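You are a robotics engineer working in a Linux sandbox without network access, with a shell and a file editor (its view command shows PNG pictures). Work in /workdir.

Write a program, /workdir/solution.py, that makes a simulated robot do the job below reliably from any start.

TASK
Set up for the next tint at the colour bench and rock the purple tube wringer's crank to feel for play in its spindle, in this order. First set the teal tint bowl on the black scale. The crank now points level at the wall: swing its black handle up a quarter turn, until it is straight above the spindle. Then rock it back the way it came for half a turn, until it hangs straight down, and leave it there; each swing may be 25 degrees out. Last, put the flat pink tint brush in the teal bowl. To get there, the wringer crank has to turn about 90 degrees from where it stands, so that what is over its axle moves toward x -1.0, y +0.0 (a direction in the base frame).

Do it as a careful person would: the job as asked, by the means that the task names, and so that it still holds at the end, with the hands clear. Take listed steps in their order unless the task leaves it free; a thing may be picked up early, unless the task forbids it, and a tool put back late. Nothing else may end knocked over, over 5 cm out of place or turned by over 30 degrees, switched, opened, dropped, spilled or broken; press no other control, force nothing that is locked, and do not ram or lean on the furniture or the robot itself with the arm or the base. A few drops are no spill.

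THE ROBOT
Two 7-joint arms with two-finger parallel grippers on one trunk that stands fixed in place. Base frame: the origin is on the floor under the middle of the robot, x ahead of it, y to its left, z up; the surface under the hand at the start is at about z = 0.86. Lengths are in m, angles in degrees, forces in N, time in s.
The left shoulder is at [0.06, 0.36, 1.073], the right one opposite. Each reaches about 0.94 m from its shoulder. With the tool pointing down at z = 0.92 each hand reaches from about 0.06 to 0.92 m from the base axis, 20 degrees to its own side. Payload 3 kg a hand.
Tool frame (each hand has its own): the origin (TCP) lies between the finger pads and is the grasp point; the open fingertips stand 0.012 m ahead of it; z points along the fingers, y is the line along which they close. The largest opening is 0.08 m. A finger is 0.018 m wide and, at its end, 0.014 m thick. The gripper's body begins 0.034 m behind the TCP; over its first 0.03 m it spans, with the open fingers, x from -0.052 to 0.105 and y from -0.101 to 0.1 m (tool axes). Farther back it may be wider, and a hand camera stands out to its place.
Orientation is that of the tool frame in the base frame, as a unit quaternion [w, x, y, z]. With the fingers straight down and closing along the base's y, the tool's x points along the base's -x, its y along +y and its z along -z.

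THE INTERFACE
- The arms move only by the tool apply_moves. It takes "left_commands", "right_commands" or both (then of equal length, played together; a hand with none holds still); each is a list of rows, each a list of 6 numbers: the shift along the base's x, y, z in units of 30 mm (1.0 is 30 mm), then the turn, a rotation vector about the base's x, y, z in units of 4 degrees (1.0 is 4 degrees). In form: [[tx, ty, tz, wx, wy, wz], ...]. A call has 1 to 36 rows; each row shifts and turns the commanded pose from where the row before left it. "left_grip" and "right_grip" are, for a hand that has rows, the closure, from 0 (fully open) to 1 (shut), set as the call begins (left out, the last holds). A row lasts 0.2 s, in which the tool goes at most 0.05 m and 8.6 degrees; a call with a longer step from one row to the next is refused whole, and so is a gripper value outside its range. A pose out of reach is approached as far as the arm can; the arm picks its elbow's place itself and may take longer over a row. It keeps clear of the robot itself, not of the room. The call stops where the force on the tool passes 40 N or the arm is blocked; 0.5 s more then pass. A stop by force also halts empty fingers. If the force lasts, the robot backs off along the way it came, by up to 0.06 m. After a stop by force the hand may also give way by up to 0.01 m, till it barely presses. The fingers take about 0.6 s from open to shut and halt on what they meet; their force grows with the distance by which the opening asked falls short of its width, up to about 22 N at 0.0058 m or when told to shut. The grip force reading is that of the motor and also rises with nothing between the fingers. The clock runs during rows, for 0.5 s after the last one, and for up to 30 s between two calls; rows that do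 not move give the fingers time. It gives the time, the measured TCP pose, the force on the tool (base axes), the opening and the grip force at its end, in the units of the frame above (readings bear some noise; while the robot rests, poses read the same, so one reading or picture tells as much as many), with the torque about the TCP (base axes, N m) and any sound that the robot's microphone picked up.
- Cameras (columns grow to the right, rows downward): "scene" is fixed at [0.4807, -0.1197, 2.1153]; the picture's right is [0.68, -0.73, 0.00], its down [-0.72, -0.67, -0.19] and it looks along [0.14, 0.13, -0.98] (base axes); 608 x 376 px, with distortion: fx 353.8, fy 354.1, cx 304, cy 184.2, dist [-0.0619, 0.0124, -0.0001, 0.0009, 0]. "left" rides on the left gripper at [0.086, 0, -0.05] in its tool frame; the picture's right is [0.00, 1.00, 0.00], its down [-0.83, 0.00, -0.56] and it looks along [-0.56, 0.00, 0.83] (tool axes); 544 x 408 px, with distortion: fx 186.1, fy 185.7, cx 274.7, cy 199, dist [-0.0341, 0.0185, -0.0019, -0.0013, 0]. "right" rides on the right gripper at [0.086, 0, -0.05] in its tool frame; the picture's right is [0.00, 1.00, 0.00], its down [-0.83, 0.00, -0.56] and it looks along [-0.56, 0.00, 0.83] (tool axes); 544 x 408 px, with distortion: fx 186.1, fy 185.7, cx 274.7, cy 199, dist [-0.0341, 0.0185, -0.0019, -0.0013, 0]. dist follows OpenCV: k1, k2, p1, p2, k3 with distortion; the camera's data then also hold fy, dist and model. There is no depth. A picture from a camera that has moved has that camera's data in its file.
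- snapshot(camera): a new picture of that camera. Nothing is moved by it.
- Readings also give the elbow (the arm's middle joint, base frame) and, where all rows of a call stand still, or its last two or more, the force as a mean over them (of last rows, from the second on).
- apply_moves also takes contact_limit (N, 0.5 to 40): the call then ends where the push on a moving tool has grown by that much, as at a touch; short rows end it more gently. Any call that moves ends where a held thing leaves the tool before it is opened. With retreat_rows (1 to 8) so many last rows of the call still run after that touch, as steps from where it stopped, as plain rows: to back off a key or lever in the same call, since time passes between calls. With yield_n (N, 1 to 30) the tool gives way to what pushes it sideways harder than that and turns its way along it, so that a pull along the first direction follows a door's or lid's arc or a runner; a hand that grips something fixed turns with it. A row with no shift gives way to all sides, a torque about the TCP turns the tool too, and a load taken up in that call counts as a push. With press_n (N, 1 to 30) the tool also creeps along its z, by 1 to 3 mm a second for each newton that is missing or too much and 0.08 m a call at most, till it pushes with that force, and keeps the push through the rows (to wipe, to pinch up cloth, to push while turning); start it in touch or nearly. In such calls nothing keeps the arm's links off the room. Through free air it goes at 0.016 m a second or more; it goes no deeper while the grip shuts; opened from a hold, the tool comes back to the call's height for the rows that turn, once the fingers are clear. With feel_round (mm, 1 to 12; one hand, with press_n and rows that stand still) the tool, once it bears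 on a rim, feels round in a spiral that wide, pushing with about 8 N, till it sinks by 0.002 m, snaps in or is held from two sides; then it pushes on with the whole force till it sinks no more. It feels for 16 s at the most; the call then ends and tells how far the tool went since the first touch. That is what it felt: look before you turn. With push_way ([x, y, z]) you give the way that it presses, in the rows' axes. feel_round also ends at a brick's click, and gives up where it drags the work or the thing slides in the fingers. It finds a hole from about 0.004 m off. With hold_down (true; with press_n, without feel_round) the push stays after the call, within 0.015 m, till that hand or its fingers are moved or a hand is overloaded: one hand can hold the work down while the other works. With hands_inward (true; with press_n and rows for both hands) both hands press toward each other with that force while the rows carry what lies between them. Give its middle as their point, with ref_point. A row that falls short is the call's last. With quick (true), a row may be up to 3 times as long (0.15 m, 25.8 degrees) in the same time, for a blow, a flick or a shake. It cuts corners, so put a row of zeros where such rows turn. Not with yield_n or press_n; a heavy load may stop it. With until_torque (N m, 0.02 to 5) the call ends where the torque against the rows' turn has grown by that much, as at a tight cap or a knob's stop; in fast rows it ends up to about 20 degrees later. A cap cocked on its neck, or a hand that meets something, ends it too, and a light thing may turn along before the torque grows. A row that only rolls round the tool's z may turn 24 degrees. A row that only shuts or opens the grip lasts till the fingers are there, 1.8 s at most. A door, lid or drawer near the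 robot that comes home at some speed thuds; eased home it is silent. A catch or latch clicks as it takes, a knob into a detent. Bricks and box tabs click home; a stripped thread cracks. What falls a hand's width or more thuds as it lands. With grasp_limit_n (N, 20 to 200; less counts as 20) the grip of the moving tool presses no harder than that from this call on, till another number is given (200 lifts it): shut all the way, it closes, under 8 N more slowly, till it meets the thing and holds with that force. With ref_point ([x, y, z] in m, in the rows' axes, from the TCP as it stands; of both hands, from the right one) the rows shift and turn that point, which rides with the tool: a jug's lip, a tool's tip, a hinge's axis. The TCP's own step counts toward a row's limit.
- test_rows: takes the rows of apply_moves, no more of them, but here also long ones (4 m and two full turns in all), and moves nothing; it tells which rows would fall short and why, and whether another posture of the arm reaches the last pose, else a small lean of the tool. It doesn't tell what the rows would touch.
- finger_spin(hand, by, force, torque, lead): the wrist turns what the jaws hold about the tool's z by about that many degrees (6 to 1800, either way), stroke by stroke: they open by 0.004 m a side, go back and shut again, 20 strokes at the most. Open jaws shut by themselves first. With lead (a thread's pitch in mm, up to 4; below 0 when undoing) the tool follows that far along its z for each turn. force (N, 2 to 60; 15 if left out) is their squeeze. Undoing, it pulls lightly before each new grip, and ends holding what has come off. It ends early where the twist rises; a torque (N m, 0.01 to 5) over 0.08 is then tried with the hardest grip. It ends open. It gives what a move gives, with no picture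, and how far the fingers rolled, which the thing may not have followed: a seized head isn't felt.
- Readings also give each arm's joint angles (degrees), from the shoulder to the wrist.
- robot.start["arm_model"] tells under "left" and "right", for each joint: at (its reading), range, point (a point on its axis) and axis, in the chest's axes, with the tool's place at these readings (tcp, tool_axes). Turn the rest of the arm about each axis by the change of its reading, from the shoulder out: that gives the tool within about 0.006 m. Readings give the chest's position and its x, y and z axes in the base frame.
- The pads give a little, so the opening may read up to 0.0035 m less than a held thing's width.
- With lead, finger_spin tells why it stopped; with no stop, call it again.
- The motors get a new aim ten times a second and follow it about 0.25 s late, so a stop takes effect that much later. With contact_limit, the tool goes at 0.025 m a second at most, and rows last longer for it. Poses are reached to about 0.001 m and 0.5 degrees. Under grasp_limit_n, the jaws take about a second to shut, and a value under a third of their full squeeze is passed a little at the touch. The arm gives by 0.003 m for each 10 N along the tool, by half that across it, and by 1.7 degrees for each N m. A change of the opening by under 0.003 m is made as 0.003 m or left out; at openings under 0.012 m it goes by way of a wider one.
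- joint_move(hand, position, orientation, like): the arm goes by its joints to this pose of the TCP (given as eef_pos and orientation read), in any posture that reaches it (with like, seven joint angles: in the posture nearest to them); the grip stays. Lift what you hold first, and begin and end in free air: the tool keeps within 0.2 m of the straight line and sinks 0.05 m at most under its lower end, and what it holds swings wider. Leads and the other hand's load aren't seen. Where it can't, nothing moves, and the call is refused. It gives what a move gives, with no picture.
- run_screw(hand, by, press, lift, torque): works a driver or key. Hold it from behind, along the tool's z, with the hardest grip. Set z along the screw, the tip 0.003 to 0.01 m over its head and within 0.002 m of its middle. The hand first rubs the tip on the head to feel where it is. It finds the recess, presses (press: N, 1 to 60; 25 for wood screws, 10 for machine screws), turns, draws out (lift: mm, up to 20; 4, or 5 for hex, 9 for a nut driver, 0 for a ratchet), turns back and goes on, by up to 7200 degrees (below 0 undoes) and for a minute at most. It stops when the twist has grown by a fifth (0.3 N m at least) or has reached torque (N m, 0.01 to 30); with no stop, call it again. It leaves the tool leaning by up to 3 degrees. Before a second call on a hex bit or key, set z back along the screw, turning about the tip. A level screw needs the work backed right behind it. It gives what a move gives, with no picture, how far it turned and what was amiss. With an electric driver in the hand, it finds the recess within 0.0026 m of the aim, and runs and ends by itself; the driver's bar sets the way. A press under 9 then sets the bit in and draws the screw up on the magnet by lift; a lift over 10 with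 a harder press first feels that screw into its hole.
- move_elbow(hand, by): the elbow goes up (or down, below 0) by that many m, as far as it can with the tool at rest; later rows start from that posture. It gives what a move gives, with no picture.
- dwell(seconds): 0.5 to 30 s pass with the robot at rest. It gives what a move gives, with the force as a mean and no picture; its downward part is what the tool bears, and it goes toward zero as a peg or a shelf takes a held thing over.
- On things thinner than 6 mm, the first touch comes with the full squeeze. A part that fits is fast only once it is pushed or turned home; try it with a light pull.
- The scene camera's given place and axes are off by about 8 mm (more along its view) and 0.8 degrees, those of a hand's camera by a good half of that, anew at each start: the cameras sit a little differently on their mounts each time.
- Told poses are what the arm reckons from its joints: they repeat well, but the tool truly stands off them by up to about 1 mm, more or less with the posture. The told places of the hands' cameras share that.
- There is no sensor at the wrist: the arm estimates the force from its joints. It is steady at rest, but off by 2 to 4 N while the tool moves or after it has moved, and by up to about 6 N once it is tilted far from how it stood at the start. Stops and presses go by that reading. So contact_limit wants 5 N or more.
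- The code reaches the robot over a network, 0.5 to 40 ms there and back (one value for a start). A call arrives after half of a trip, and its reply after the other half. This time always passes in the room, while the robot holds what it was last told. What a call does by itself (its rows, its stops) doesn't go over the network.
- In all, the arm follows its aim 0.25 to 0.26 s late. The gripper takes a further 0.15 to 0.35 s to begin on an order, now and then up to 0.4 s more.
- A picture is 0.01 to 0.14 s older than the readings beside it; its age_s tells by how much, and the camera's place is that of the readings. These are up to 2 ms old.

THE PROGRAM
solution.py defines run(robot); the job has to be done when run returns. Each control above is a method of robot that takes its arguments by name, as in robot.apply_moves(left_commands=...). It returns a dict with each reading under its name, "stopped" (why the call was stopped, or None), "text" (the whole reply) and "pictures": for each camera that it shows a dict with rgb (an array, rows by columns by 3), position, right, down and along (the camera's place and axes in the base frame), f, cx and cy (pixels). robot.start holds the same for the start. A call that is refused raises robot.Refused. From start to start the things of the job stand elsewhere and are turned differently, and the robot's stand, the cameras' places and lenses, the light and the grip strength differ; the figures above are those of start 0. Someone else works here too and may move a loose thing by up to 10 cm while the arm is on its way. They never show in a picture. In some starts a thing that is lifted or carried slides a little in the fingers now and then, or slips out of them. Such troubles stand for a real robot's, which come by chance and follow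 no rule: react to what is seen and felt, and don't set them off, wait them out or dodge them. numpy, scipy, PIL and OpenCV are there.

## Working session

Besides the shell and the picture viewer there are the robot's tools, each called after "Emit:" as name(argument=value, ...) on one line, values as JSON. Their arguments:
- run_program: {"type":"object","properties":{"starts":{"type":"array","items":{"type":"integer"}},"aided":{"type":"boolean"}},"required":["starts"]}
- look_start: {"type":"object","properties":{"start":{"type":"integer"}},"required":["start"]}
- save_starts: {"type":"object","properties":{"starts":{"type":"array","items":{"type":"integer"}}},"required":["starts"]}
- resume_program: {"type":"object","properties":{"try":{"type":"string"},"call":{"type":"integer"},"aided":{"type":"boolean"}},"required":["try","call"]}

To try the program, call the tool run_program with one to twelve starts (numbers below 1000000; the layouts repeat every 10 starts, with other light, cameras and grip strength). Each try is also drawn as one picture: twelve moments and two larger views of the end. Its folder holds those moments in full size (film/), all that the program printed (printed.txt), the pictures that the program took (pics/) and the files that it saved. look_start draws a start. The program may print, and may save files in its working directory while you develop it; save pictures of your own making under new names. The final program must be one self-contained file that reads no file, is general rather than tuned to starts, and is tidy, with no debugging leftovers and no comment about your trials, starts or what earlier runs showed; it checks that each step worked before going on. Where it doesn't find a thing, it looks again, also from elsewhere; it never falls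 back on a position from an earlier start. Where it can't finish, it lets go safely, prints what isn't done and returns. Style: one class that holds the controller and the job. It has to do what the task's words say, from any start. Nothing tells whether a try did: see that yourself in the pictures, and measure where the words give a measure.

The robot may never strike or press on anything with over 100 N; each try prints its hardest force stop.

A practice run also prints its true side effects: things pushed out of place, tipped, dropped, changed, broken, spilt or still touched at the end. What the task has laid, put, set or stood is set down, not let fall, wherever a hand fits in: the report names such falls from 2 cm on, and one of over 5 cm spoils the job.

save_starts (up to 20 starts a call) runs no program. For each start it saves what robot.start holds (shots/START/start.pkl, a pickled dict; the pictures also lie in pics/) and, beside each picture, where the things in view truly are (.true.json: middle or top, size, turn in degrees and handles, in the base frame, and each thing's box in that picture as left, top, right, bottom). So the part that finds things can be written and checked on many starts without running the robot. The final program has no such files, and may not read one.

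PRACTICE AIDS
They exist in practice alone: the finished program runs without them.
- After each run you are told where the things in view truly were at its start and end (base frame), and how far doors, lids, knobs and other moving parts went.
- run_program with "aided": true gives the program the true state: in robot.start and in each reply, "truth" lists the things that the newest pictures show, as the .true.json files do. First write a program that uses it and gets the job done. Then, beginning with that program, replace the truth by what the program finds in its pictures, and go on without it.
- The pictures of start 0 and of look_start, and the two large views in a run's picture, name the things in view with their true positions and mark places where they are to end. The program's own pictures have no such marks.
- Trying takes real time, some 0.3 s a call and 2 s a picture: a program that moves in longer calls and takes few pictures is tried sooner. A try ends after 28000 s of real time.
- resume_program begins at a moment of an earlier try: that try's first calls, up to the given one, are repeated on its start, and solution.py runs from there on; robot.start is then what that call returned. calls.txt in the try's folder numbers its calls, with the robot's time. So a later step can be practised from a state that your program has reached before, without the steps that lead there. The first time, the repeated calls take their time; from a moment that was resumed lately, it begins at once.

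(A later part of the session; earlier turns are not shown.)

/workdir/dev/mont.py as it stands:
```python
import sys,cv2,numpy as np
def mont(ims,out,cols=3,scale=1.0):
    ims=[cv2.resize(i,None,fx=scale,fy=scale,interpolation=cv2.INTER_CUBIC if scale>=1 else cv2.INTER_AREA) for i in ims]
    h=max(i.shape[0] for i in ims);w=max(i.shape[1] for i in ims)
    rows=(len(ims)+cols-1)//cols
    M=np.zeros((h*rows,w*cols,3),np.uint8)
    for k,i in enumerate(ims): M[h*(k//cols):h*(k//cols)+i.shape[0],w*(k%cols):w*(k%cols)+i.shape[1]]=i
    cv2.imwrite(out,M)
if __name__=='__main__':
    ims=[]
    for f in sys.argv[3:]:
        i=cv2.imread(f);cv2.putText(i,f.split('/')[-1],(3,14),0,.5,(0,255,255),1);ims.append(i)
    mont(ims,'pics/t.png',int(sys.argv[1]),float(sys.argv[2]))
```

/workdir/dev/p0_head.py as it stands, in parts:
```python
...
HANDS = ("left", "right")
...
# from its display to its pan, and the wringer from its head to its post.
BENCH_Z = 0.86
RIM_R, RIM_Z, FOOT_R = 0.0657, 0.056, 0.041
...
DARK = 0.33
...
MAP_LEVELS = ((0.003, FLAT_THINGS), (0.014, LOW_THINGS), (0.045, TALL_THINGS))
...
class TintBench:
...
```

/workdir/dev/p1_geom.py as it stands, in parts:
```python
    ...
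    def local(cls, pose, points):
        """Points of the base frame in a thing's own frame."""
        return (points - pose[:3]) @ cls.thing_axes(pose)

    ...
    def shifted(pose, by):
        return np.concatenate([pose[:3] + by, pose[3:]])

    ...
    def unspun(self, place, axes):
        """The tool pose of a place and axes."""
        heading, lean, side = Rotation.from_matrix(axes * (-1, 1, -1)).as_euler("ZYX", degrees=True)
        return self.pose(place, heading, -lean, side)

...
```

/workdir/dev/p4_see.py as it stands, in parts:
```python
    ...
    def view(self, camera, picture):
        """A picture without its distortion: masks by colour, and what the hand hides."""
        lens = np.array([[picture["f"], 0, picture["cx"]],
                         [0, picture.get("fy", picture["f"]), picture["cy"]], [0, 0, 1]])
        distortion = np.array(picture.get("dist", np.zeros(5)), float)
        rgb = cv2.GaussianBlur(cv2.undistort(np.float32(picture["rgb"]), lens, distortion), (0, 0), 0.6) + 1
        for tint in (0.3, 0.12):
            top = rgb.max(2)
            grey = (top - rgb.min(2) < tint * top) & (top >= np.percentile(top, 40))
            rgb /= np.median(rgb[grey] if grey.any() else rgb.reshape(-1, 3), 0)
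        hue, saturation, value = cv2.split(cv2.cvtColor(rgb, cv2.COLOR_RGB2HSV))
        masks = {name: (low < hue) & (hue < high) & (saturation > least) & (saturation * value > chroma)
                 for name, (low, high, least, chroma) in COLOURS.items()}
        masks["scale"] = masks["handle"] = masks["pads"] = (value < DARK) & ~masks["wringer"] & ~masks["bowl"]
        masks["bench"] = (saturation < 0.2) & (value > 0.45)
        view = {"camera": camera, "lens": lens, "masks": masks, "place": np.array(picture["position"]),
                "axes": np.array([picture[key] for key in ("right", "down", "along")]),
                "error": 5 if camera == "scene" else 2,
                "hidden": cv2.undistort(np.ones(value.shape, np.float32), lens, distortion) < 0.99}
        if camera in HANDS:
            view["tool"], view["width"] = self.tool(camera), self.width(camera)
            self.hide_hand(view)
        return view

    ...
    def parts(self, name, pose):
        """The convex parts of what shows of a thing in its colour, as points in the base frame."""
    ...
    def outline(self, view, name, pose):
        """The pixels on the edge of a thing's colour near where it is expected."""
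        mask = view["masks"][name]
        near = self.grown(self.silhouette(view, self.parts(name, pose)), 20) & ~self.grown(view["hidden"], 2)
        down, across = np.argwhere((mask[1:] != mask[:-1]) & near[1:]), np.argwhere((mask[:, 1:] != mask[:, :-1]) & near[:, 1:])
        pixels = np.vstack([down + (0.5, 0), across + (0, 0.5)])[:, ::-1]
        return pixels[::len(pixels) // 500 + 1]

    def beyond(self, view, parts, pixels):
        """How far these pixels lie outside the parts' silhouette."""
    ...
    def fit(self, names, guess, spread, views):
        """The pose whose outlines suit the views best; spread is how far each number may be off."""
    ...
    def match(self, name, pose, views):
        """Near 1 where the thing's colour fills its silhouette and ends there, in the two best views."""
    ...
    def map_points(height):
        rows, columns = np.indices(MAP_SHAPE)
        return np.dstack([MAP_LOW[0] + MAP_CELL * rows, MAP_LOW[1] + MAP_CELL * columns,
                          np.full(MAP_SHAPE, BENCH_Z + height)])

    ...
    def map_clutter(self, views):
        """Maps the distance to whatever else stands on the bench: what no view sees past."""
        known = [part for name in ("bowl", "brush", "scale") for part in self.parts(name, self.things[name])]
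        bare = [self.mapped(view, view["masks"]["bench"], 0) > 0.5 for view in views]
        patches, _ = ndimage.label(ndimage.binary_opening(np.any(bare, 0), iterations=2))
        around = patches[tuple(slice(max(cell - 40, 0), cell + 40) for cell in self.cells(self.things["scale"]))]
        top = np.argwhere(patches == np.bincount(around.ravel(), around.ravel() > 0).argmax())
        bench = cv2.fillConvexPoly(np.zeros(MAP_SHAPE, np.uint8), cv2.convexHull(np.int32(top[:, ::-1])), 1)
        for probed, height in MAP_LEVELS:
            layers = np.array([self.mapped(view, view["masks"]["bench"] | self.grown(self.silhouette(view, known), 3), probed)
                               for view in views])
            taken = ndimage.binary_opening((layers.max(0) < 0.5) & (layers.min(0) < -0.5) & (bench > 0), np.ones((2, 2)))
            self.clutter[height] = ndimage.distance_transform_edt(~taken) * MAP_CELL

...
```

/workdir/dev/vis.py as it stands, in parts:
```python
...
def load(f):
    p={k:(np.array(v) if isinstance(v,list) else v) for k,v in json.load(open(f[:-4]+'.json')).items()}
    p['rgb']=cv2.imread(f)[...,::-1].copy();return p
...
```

View /workdir/pics/t1.png

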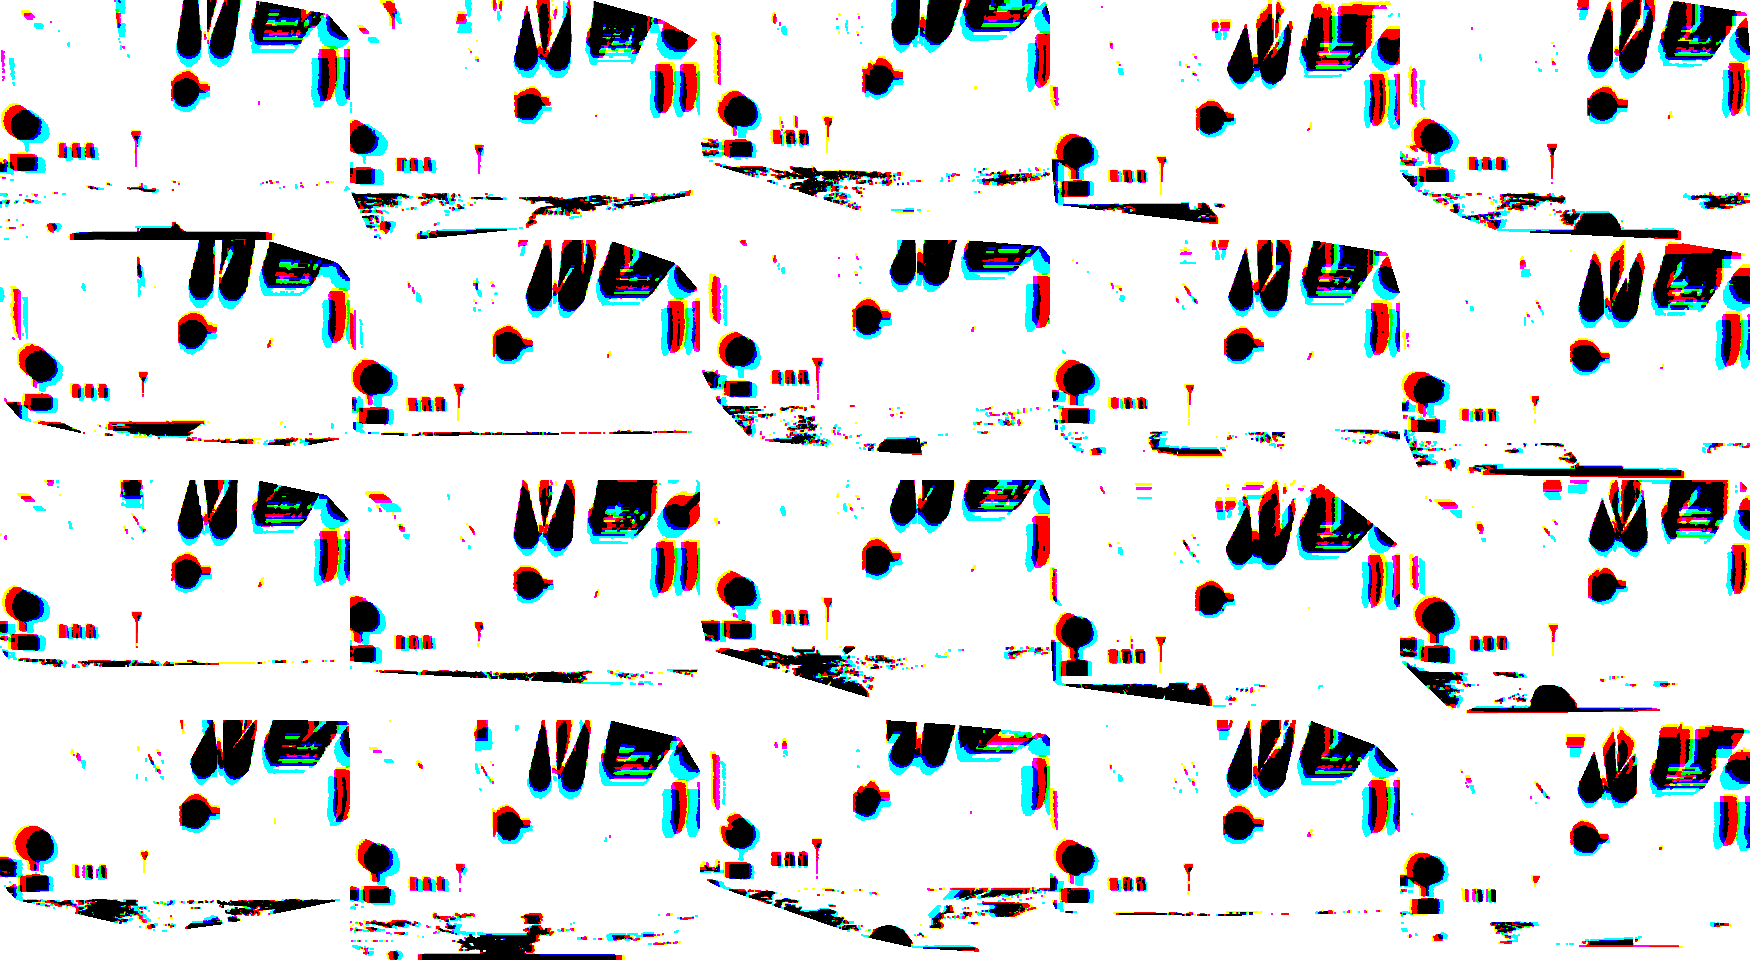

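View /workdir/pics/t.png

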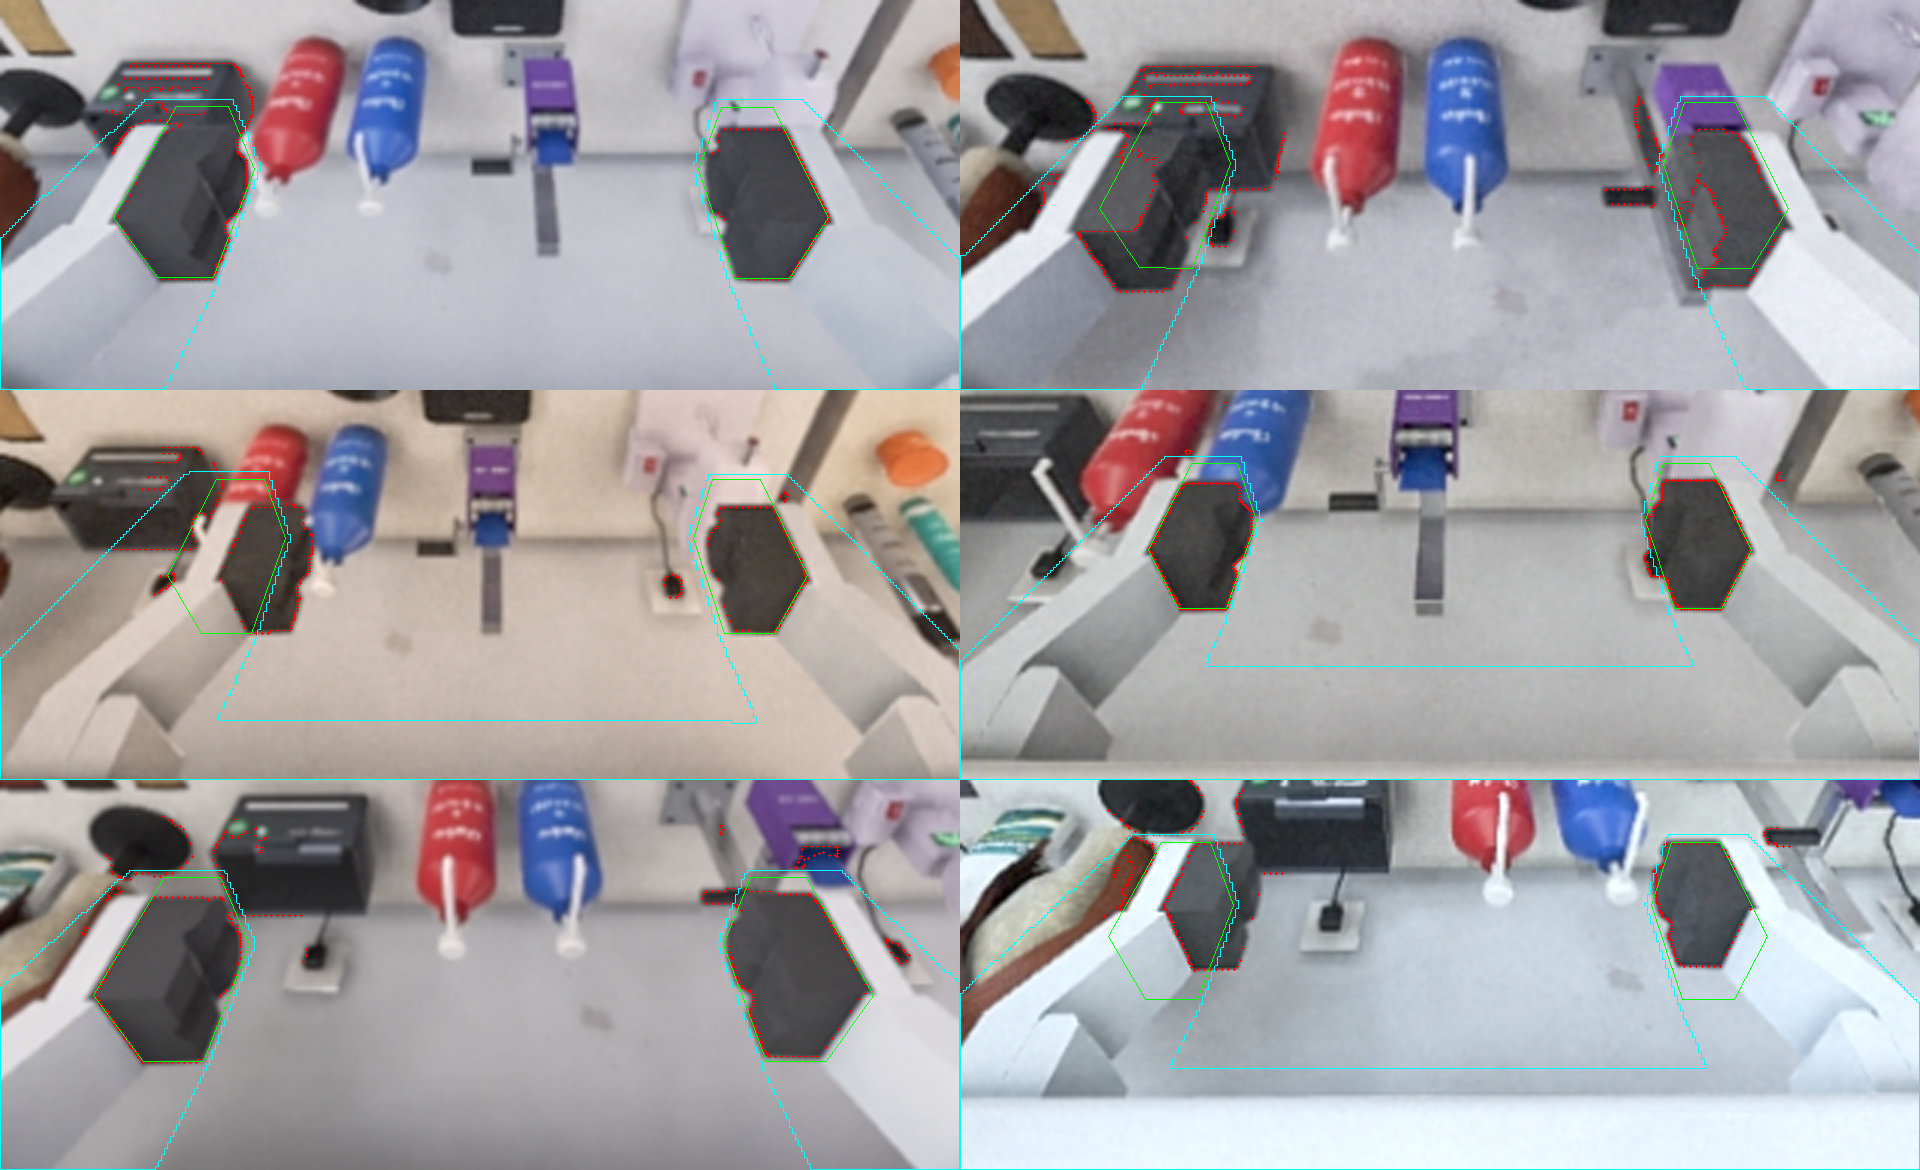

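```bash
cd /workdir; python3 - <<'E'
s=open('dev/p4_see.py').read()
s=s.replace('''masks["scale"] = masks["handle"] = masks["pads"] = (value < DARK) & ~masks["wringer"] & ~masks["bowl"]
''','''masks["scale"] = masks["handle"] = (value < DARK) & ~masks["wringer"] & ~masks["bowl"]
        masks["pads"] = (value < 0.5) & (saturation * value < 0.15)
''')
a=s.index('        bare = [self.mapped');b=s.index('        for probed, height in MAP_LEVELS')
s=s[:a]+'        bench = self.local(self.things["wringer"], self.map_points(0))[..., 0] > BENCH_FRONT\n'+s[b:]
s=s.replace('(bench > 0)','bench')
open('dev/p4_see.py','w').write(s)
s=open('dev/p0_head.py').read().replace('BENCH_Z = 0.86','BENCH_Z, BENCH_FRONT = 0.86, -0.35');open('dev/p0_head.py','w').write(s)
E
cat > dev/t_padfit.py <<'E'
import sys,time,pickle,numpy as np
sys.path.insert(0,'dev')
from vis import truth,mont
exec(''.join(open(f'dev/{n}.py').read() for n in ('p0_head','p1_geom','p4_see')))
from scipy.optimize import least_squares
class R: pass
np.set_printoptions(precision=2,suppress=True,linewidth=160)
PAD_LOW,PAD_HIGH=(-0.0088, 0.0, -0.0062), (0.0088, 0.0085, 0.0085)
D=[]
for s in range(20):
    r=R();r.start=pickle.load(open(f'shots/{s}/start.pkl','rb'));b=TintBench(r)
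    for h in HANDS:
        v=b.view(h,r.start['pictures'][h]);v['hidden']=v['blind'];D.append((b,v,b.unspun(*v['tool'])))
sp=(.005,.005,.005,0,0,0,0)
P=[]
for b,v,told in D:
    G=[b.shifted(told,np.array(d)) for d in itertools.product((-.007,0,.007),repeat=3)]
    g=max(G,key=lambda g:b.match('pads',g,[v]));P.append(b.fit(['pads'],g,sp,[v]))
for it in range(3):
    O=[b.outline(v,'pads',p) for (b,v,_),p in zip(D,P)]
    O=[o[abs(b.beyond(v,b.parts('pads',p),o))<4] for (b,v,_),p,o in zip(D,P,O)]
    def res(x):
        global PAD_LOW,PAD_HIGH
        PAD_LOW,PAD_HIGH=x[:3]/1e3,x[3:]/1e3
        return np.concatenate([b.beyond(v,b.parts('pads',p),o) for (b,v,_),p,o in zip(D,P,O)])
    x=least_squares(res,np.r_[PAD_LOW,PAD_HIGH]*1e3+1e-3,loss='cauchy',diff_step=None,jac=lambda x:np.array([(res(x+.05*e)-res(x))/.05 for e in np.eye(6)]).T,max_nfev=6).x
    r_=res(x);P=[b.fit(['pads'],p,sp,[v]) for (b,v,_),p in zip(D,P)]
    E=np.array([(p-t)[:3]@v['tool'][1] for (b,v,t),p in zip(D,P)])*1e3
    print(x,'rms',np.median(abs(r_)),'mean',E.mean(0),'sd',E.std(0))
print(np.array([b.match('pads',p,[v]) for (b,v,_),p in zip(D,P)]))
print(E.T)
E
python3 dev/t_padfit.py
```

```text
[-8.23 -0.43 -6.48  9.04  8.36  8.72] rms 0.5389137212805792 mean [ 1.21 -0.72  2.  ] sd [4.38 2.95 5.47]
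[-8.14 -0.46 -6.59  9.15  8.29  8.84] rms 0.5400520028006781 mean [ 1.28 -0.73  2.01] sd [4.48 2.96 5.46]
[-8.32 -0.37 -6.57  9.04  8.34  9.08] rms 0.5402674976749609 mean [ 1.42 -0.74  2.  ] sd [4.68 2.96 5.54]
[0.9  0.86 0.97 0.93 0.93 0.77 0.96 0.96 0.96 0.87 0.98 0.8  0.97 0.73 0.95 0.53 0.97 0.97 0.98 0.97 0.96 0.83 0.94 0.98 0.97 0.59 0.96 0.51 0.94 0.96 0.99
 0.62 0.92 0.91 0.95 0.71 0.96 0.82 0.99 0.89]
[[  2.61   3.51  -2.2   -0.43   2.34   1.17  -5.83   0.33   2.22   5.53 -11.91  -2.26  -5.14  -2.01   0.24   7.87   4.04   5.73   1.45   4.39   5.24   3.32
    2.24  -4.18  -0.64   7.15   0.15  10.04   3.1    0.91   7.24  13.29   0.11   3.97  -1.55  -4.94  -2.82  -2.27   6.2   -1.25]
 [ -3.38  -1.76   0.88   3.55   1.56  -3.21   2.36  -0.43  -1.76   4.51   3.91   4.47  -1.82  -1.67   0.27  -0.89   2.48  -4.53  -4.51  -1.23   0.28  -6.91
    0.35  -1.49  -0.04  -6.48   1.98  -0.54  -4.36  -0.71   0.53  -4.06  -1.17  -5.37  -2.35  -3.28   5.52  -0.56  -0.49   0.76]
 [ -4.26   1.58  11.83   2.67   7.58  -3.07  10.72   0.02  -0.93  -1.95  10.29   6.34   8.82   9.74   7.42  -0.99   0.5   -2.27   1.07  -0.51   1.4   -3.31
   -1.74  -2.73  -2.87  -5.19   8.98  -1.88  -0.37   5.63  -9.53  -7.06   3.23  -0.91   3.76   8.43   2.76   5.82  -2.85  13.85]]
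```

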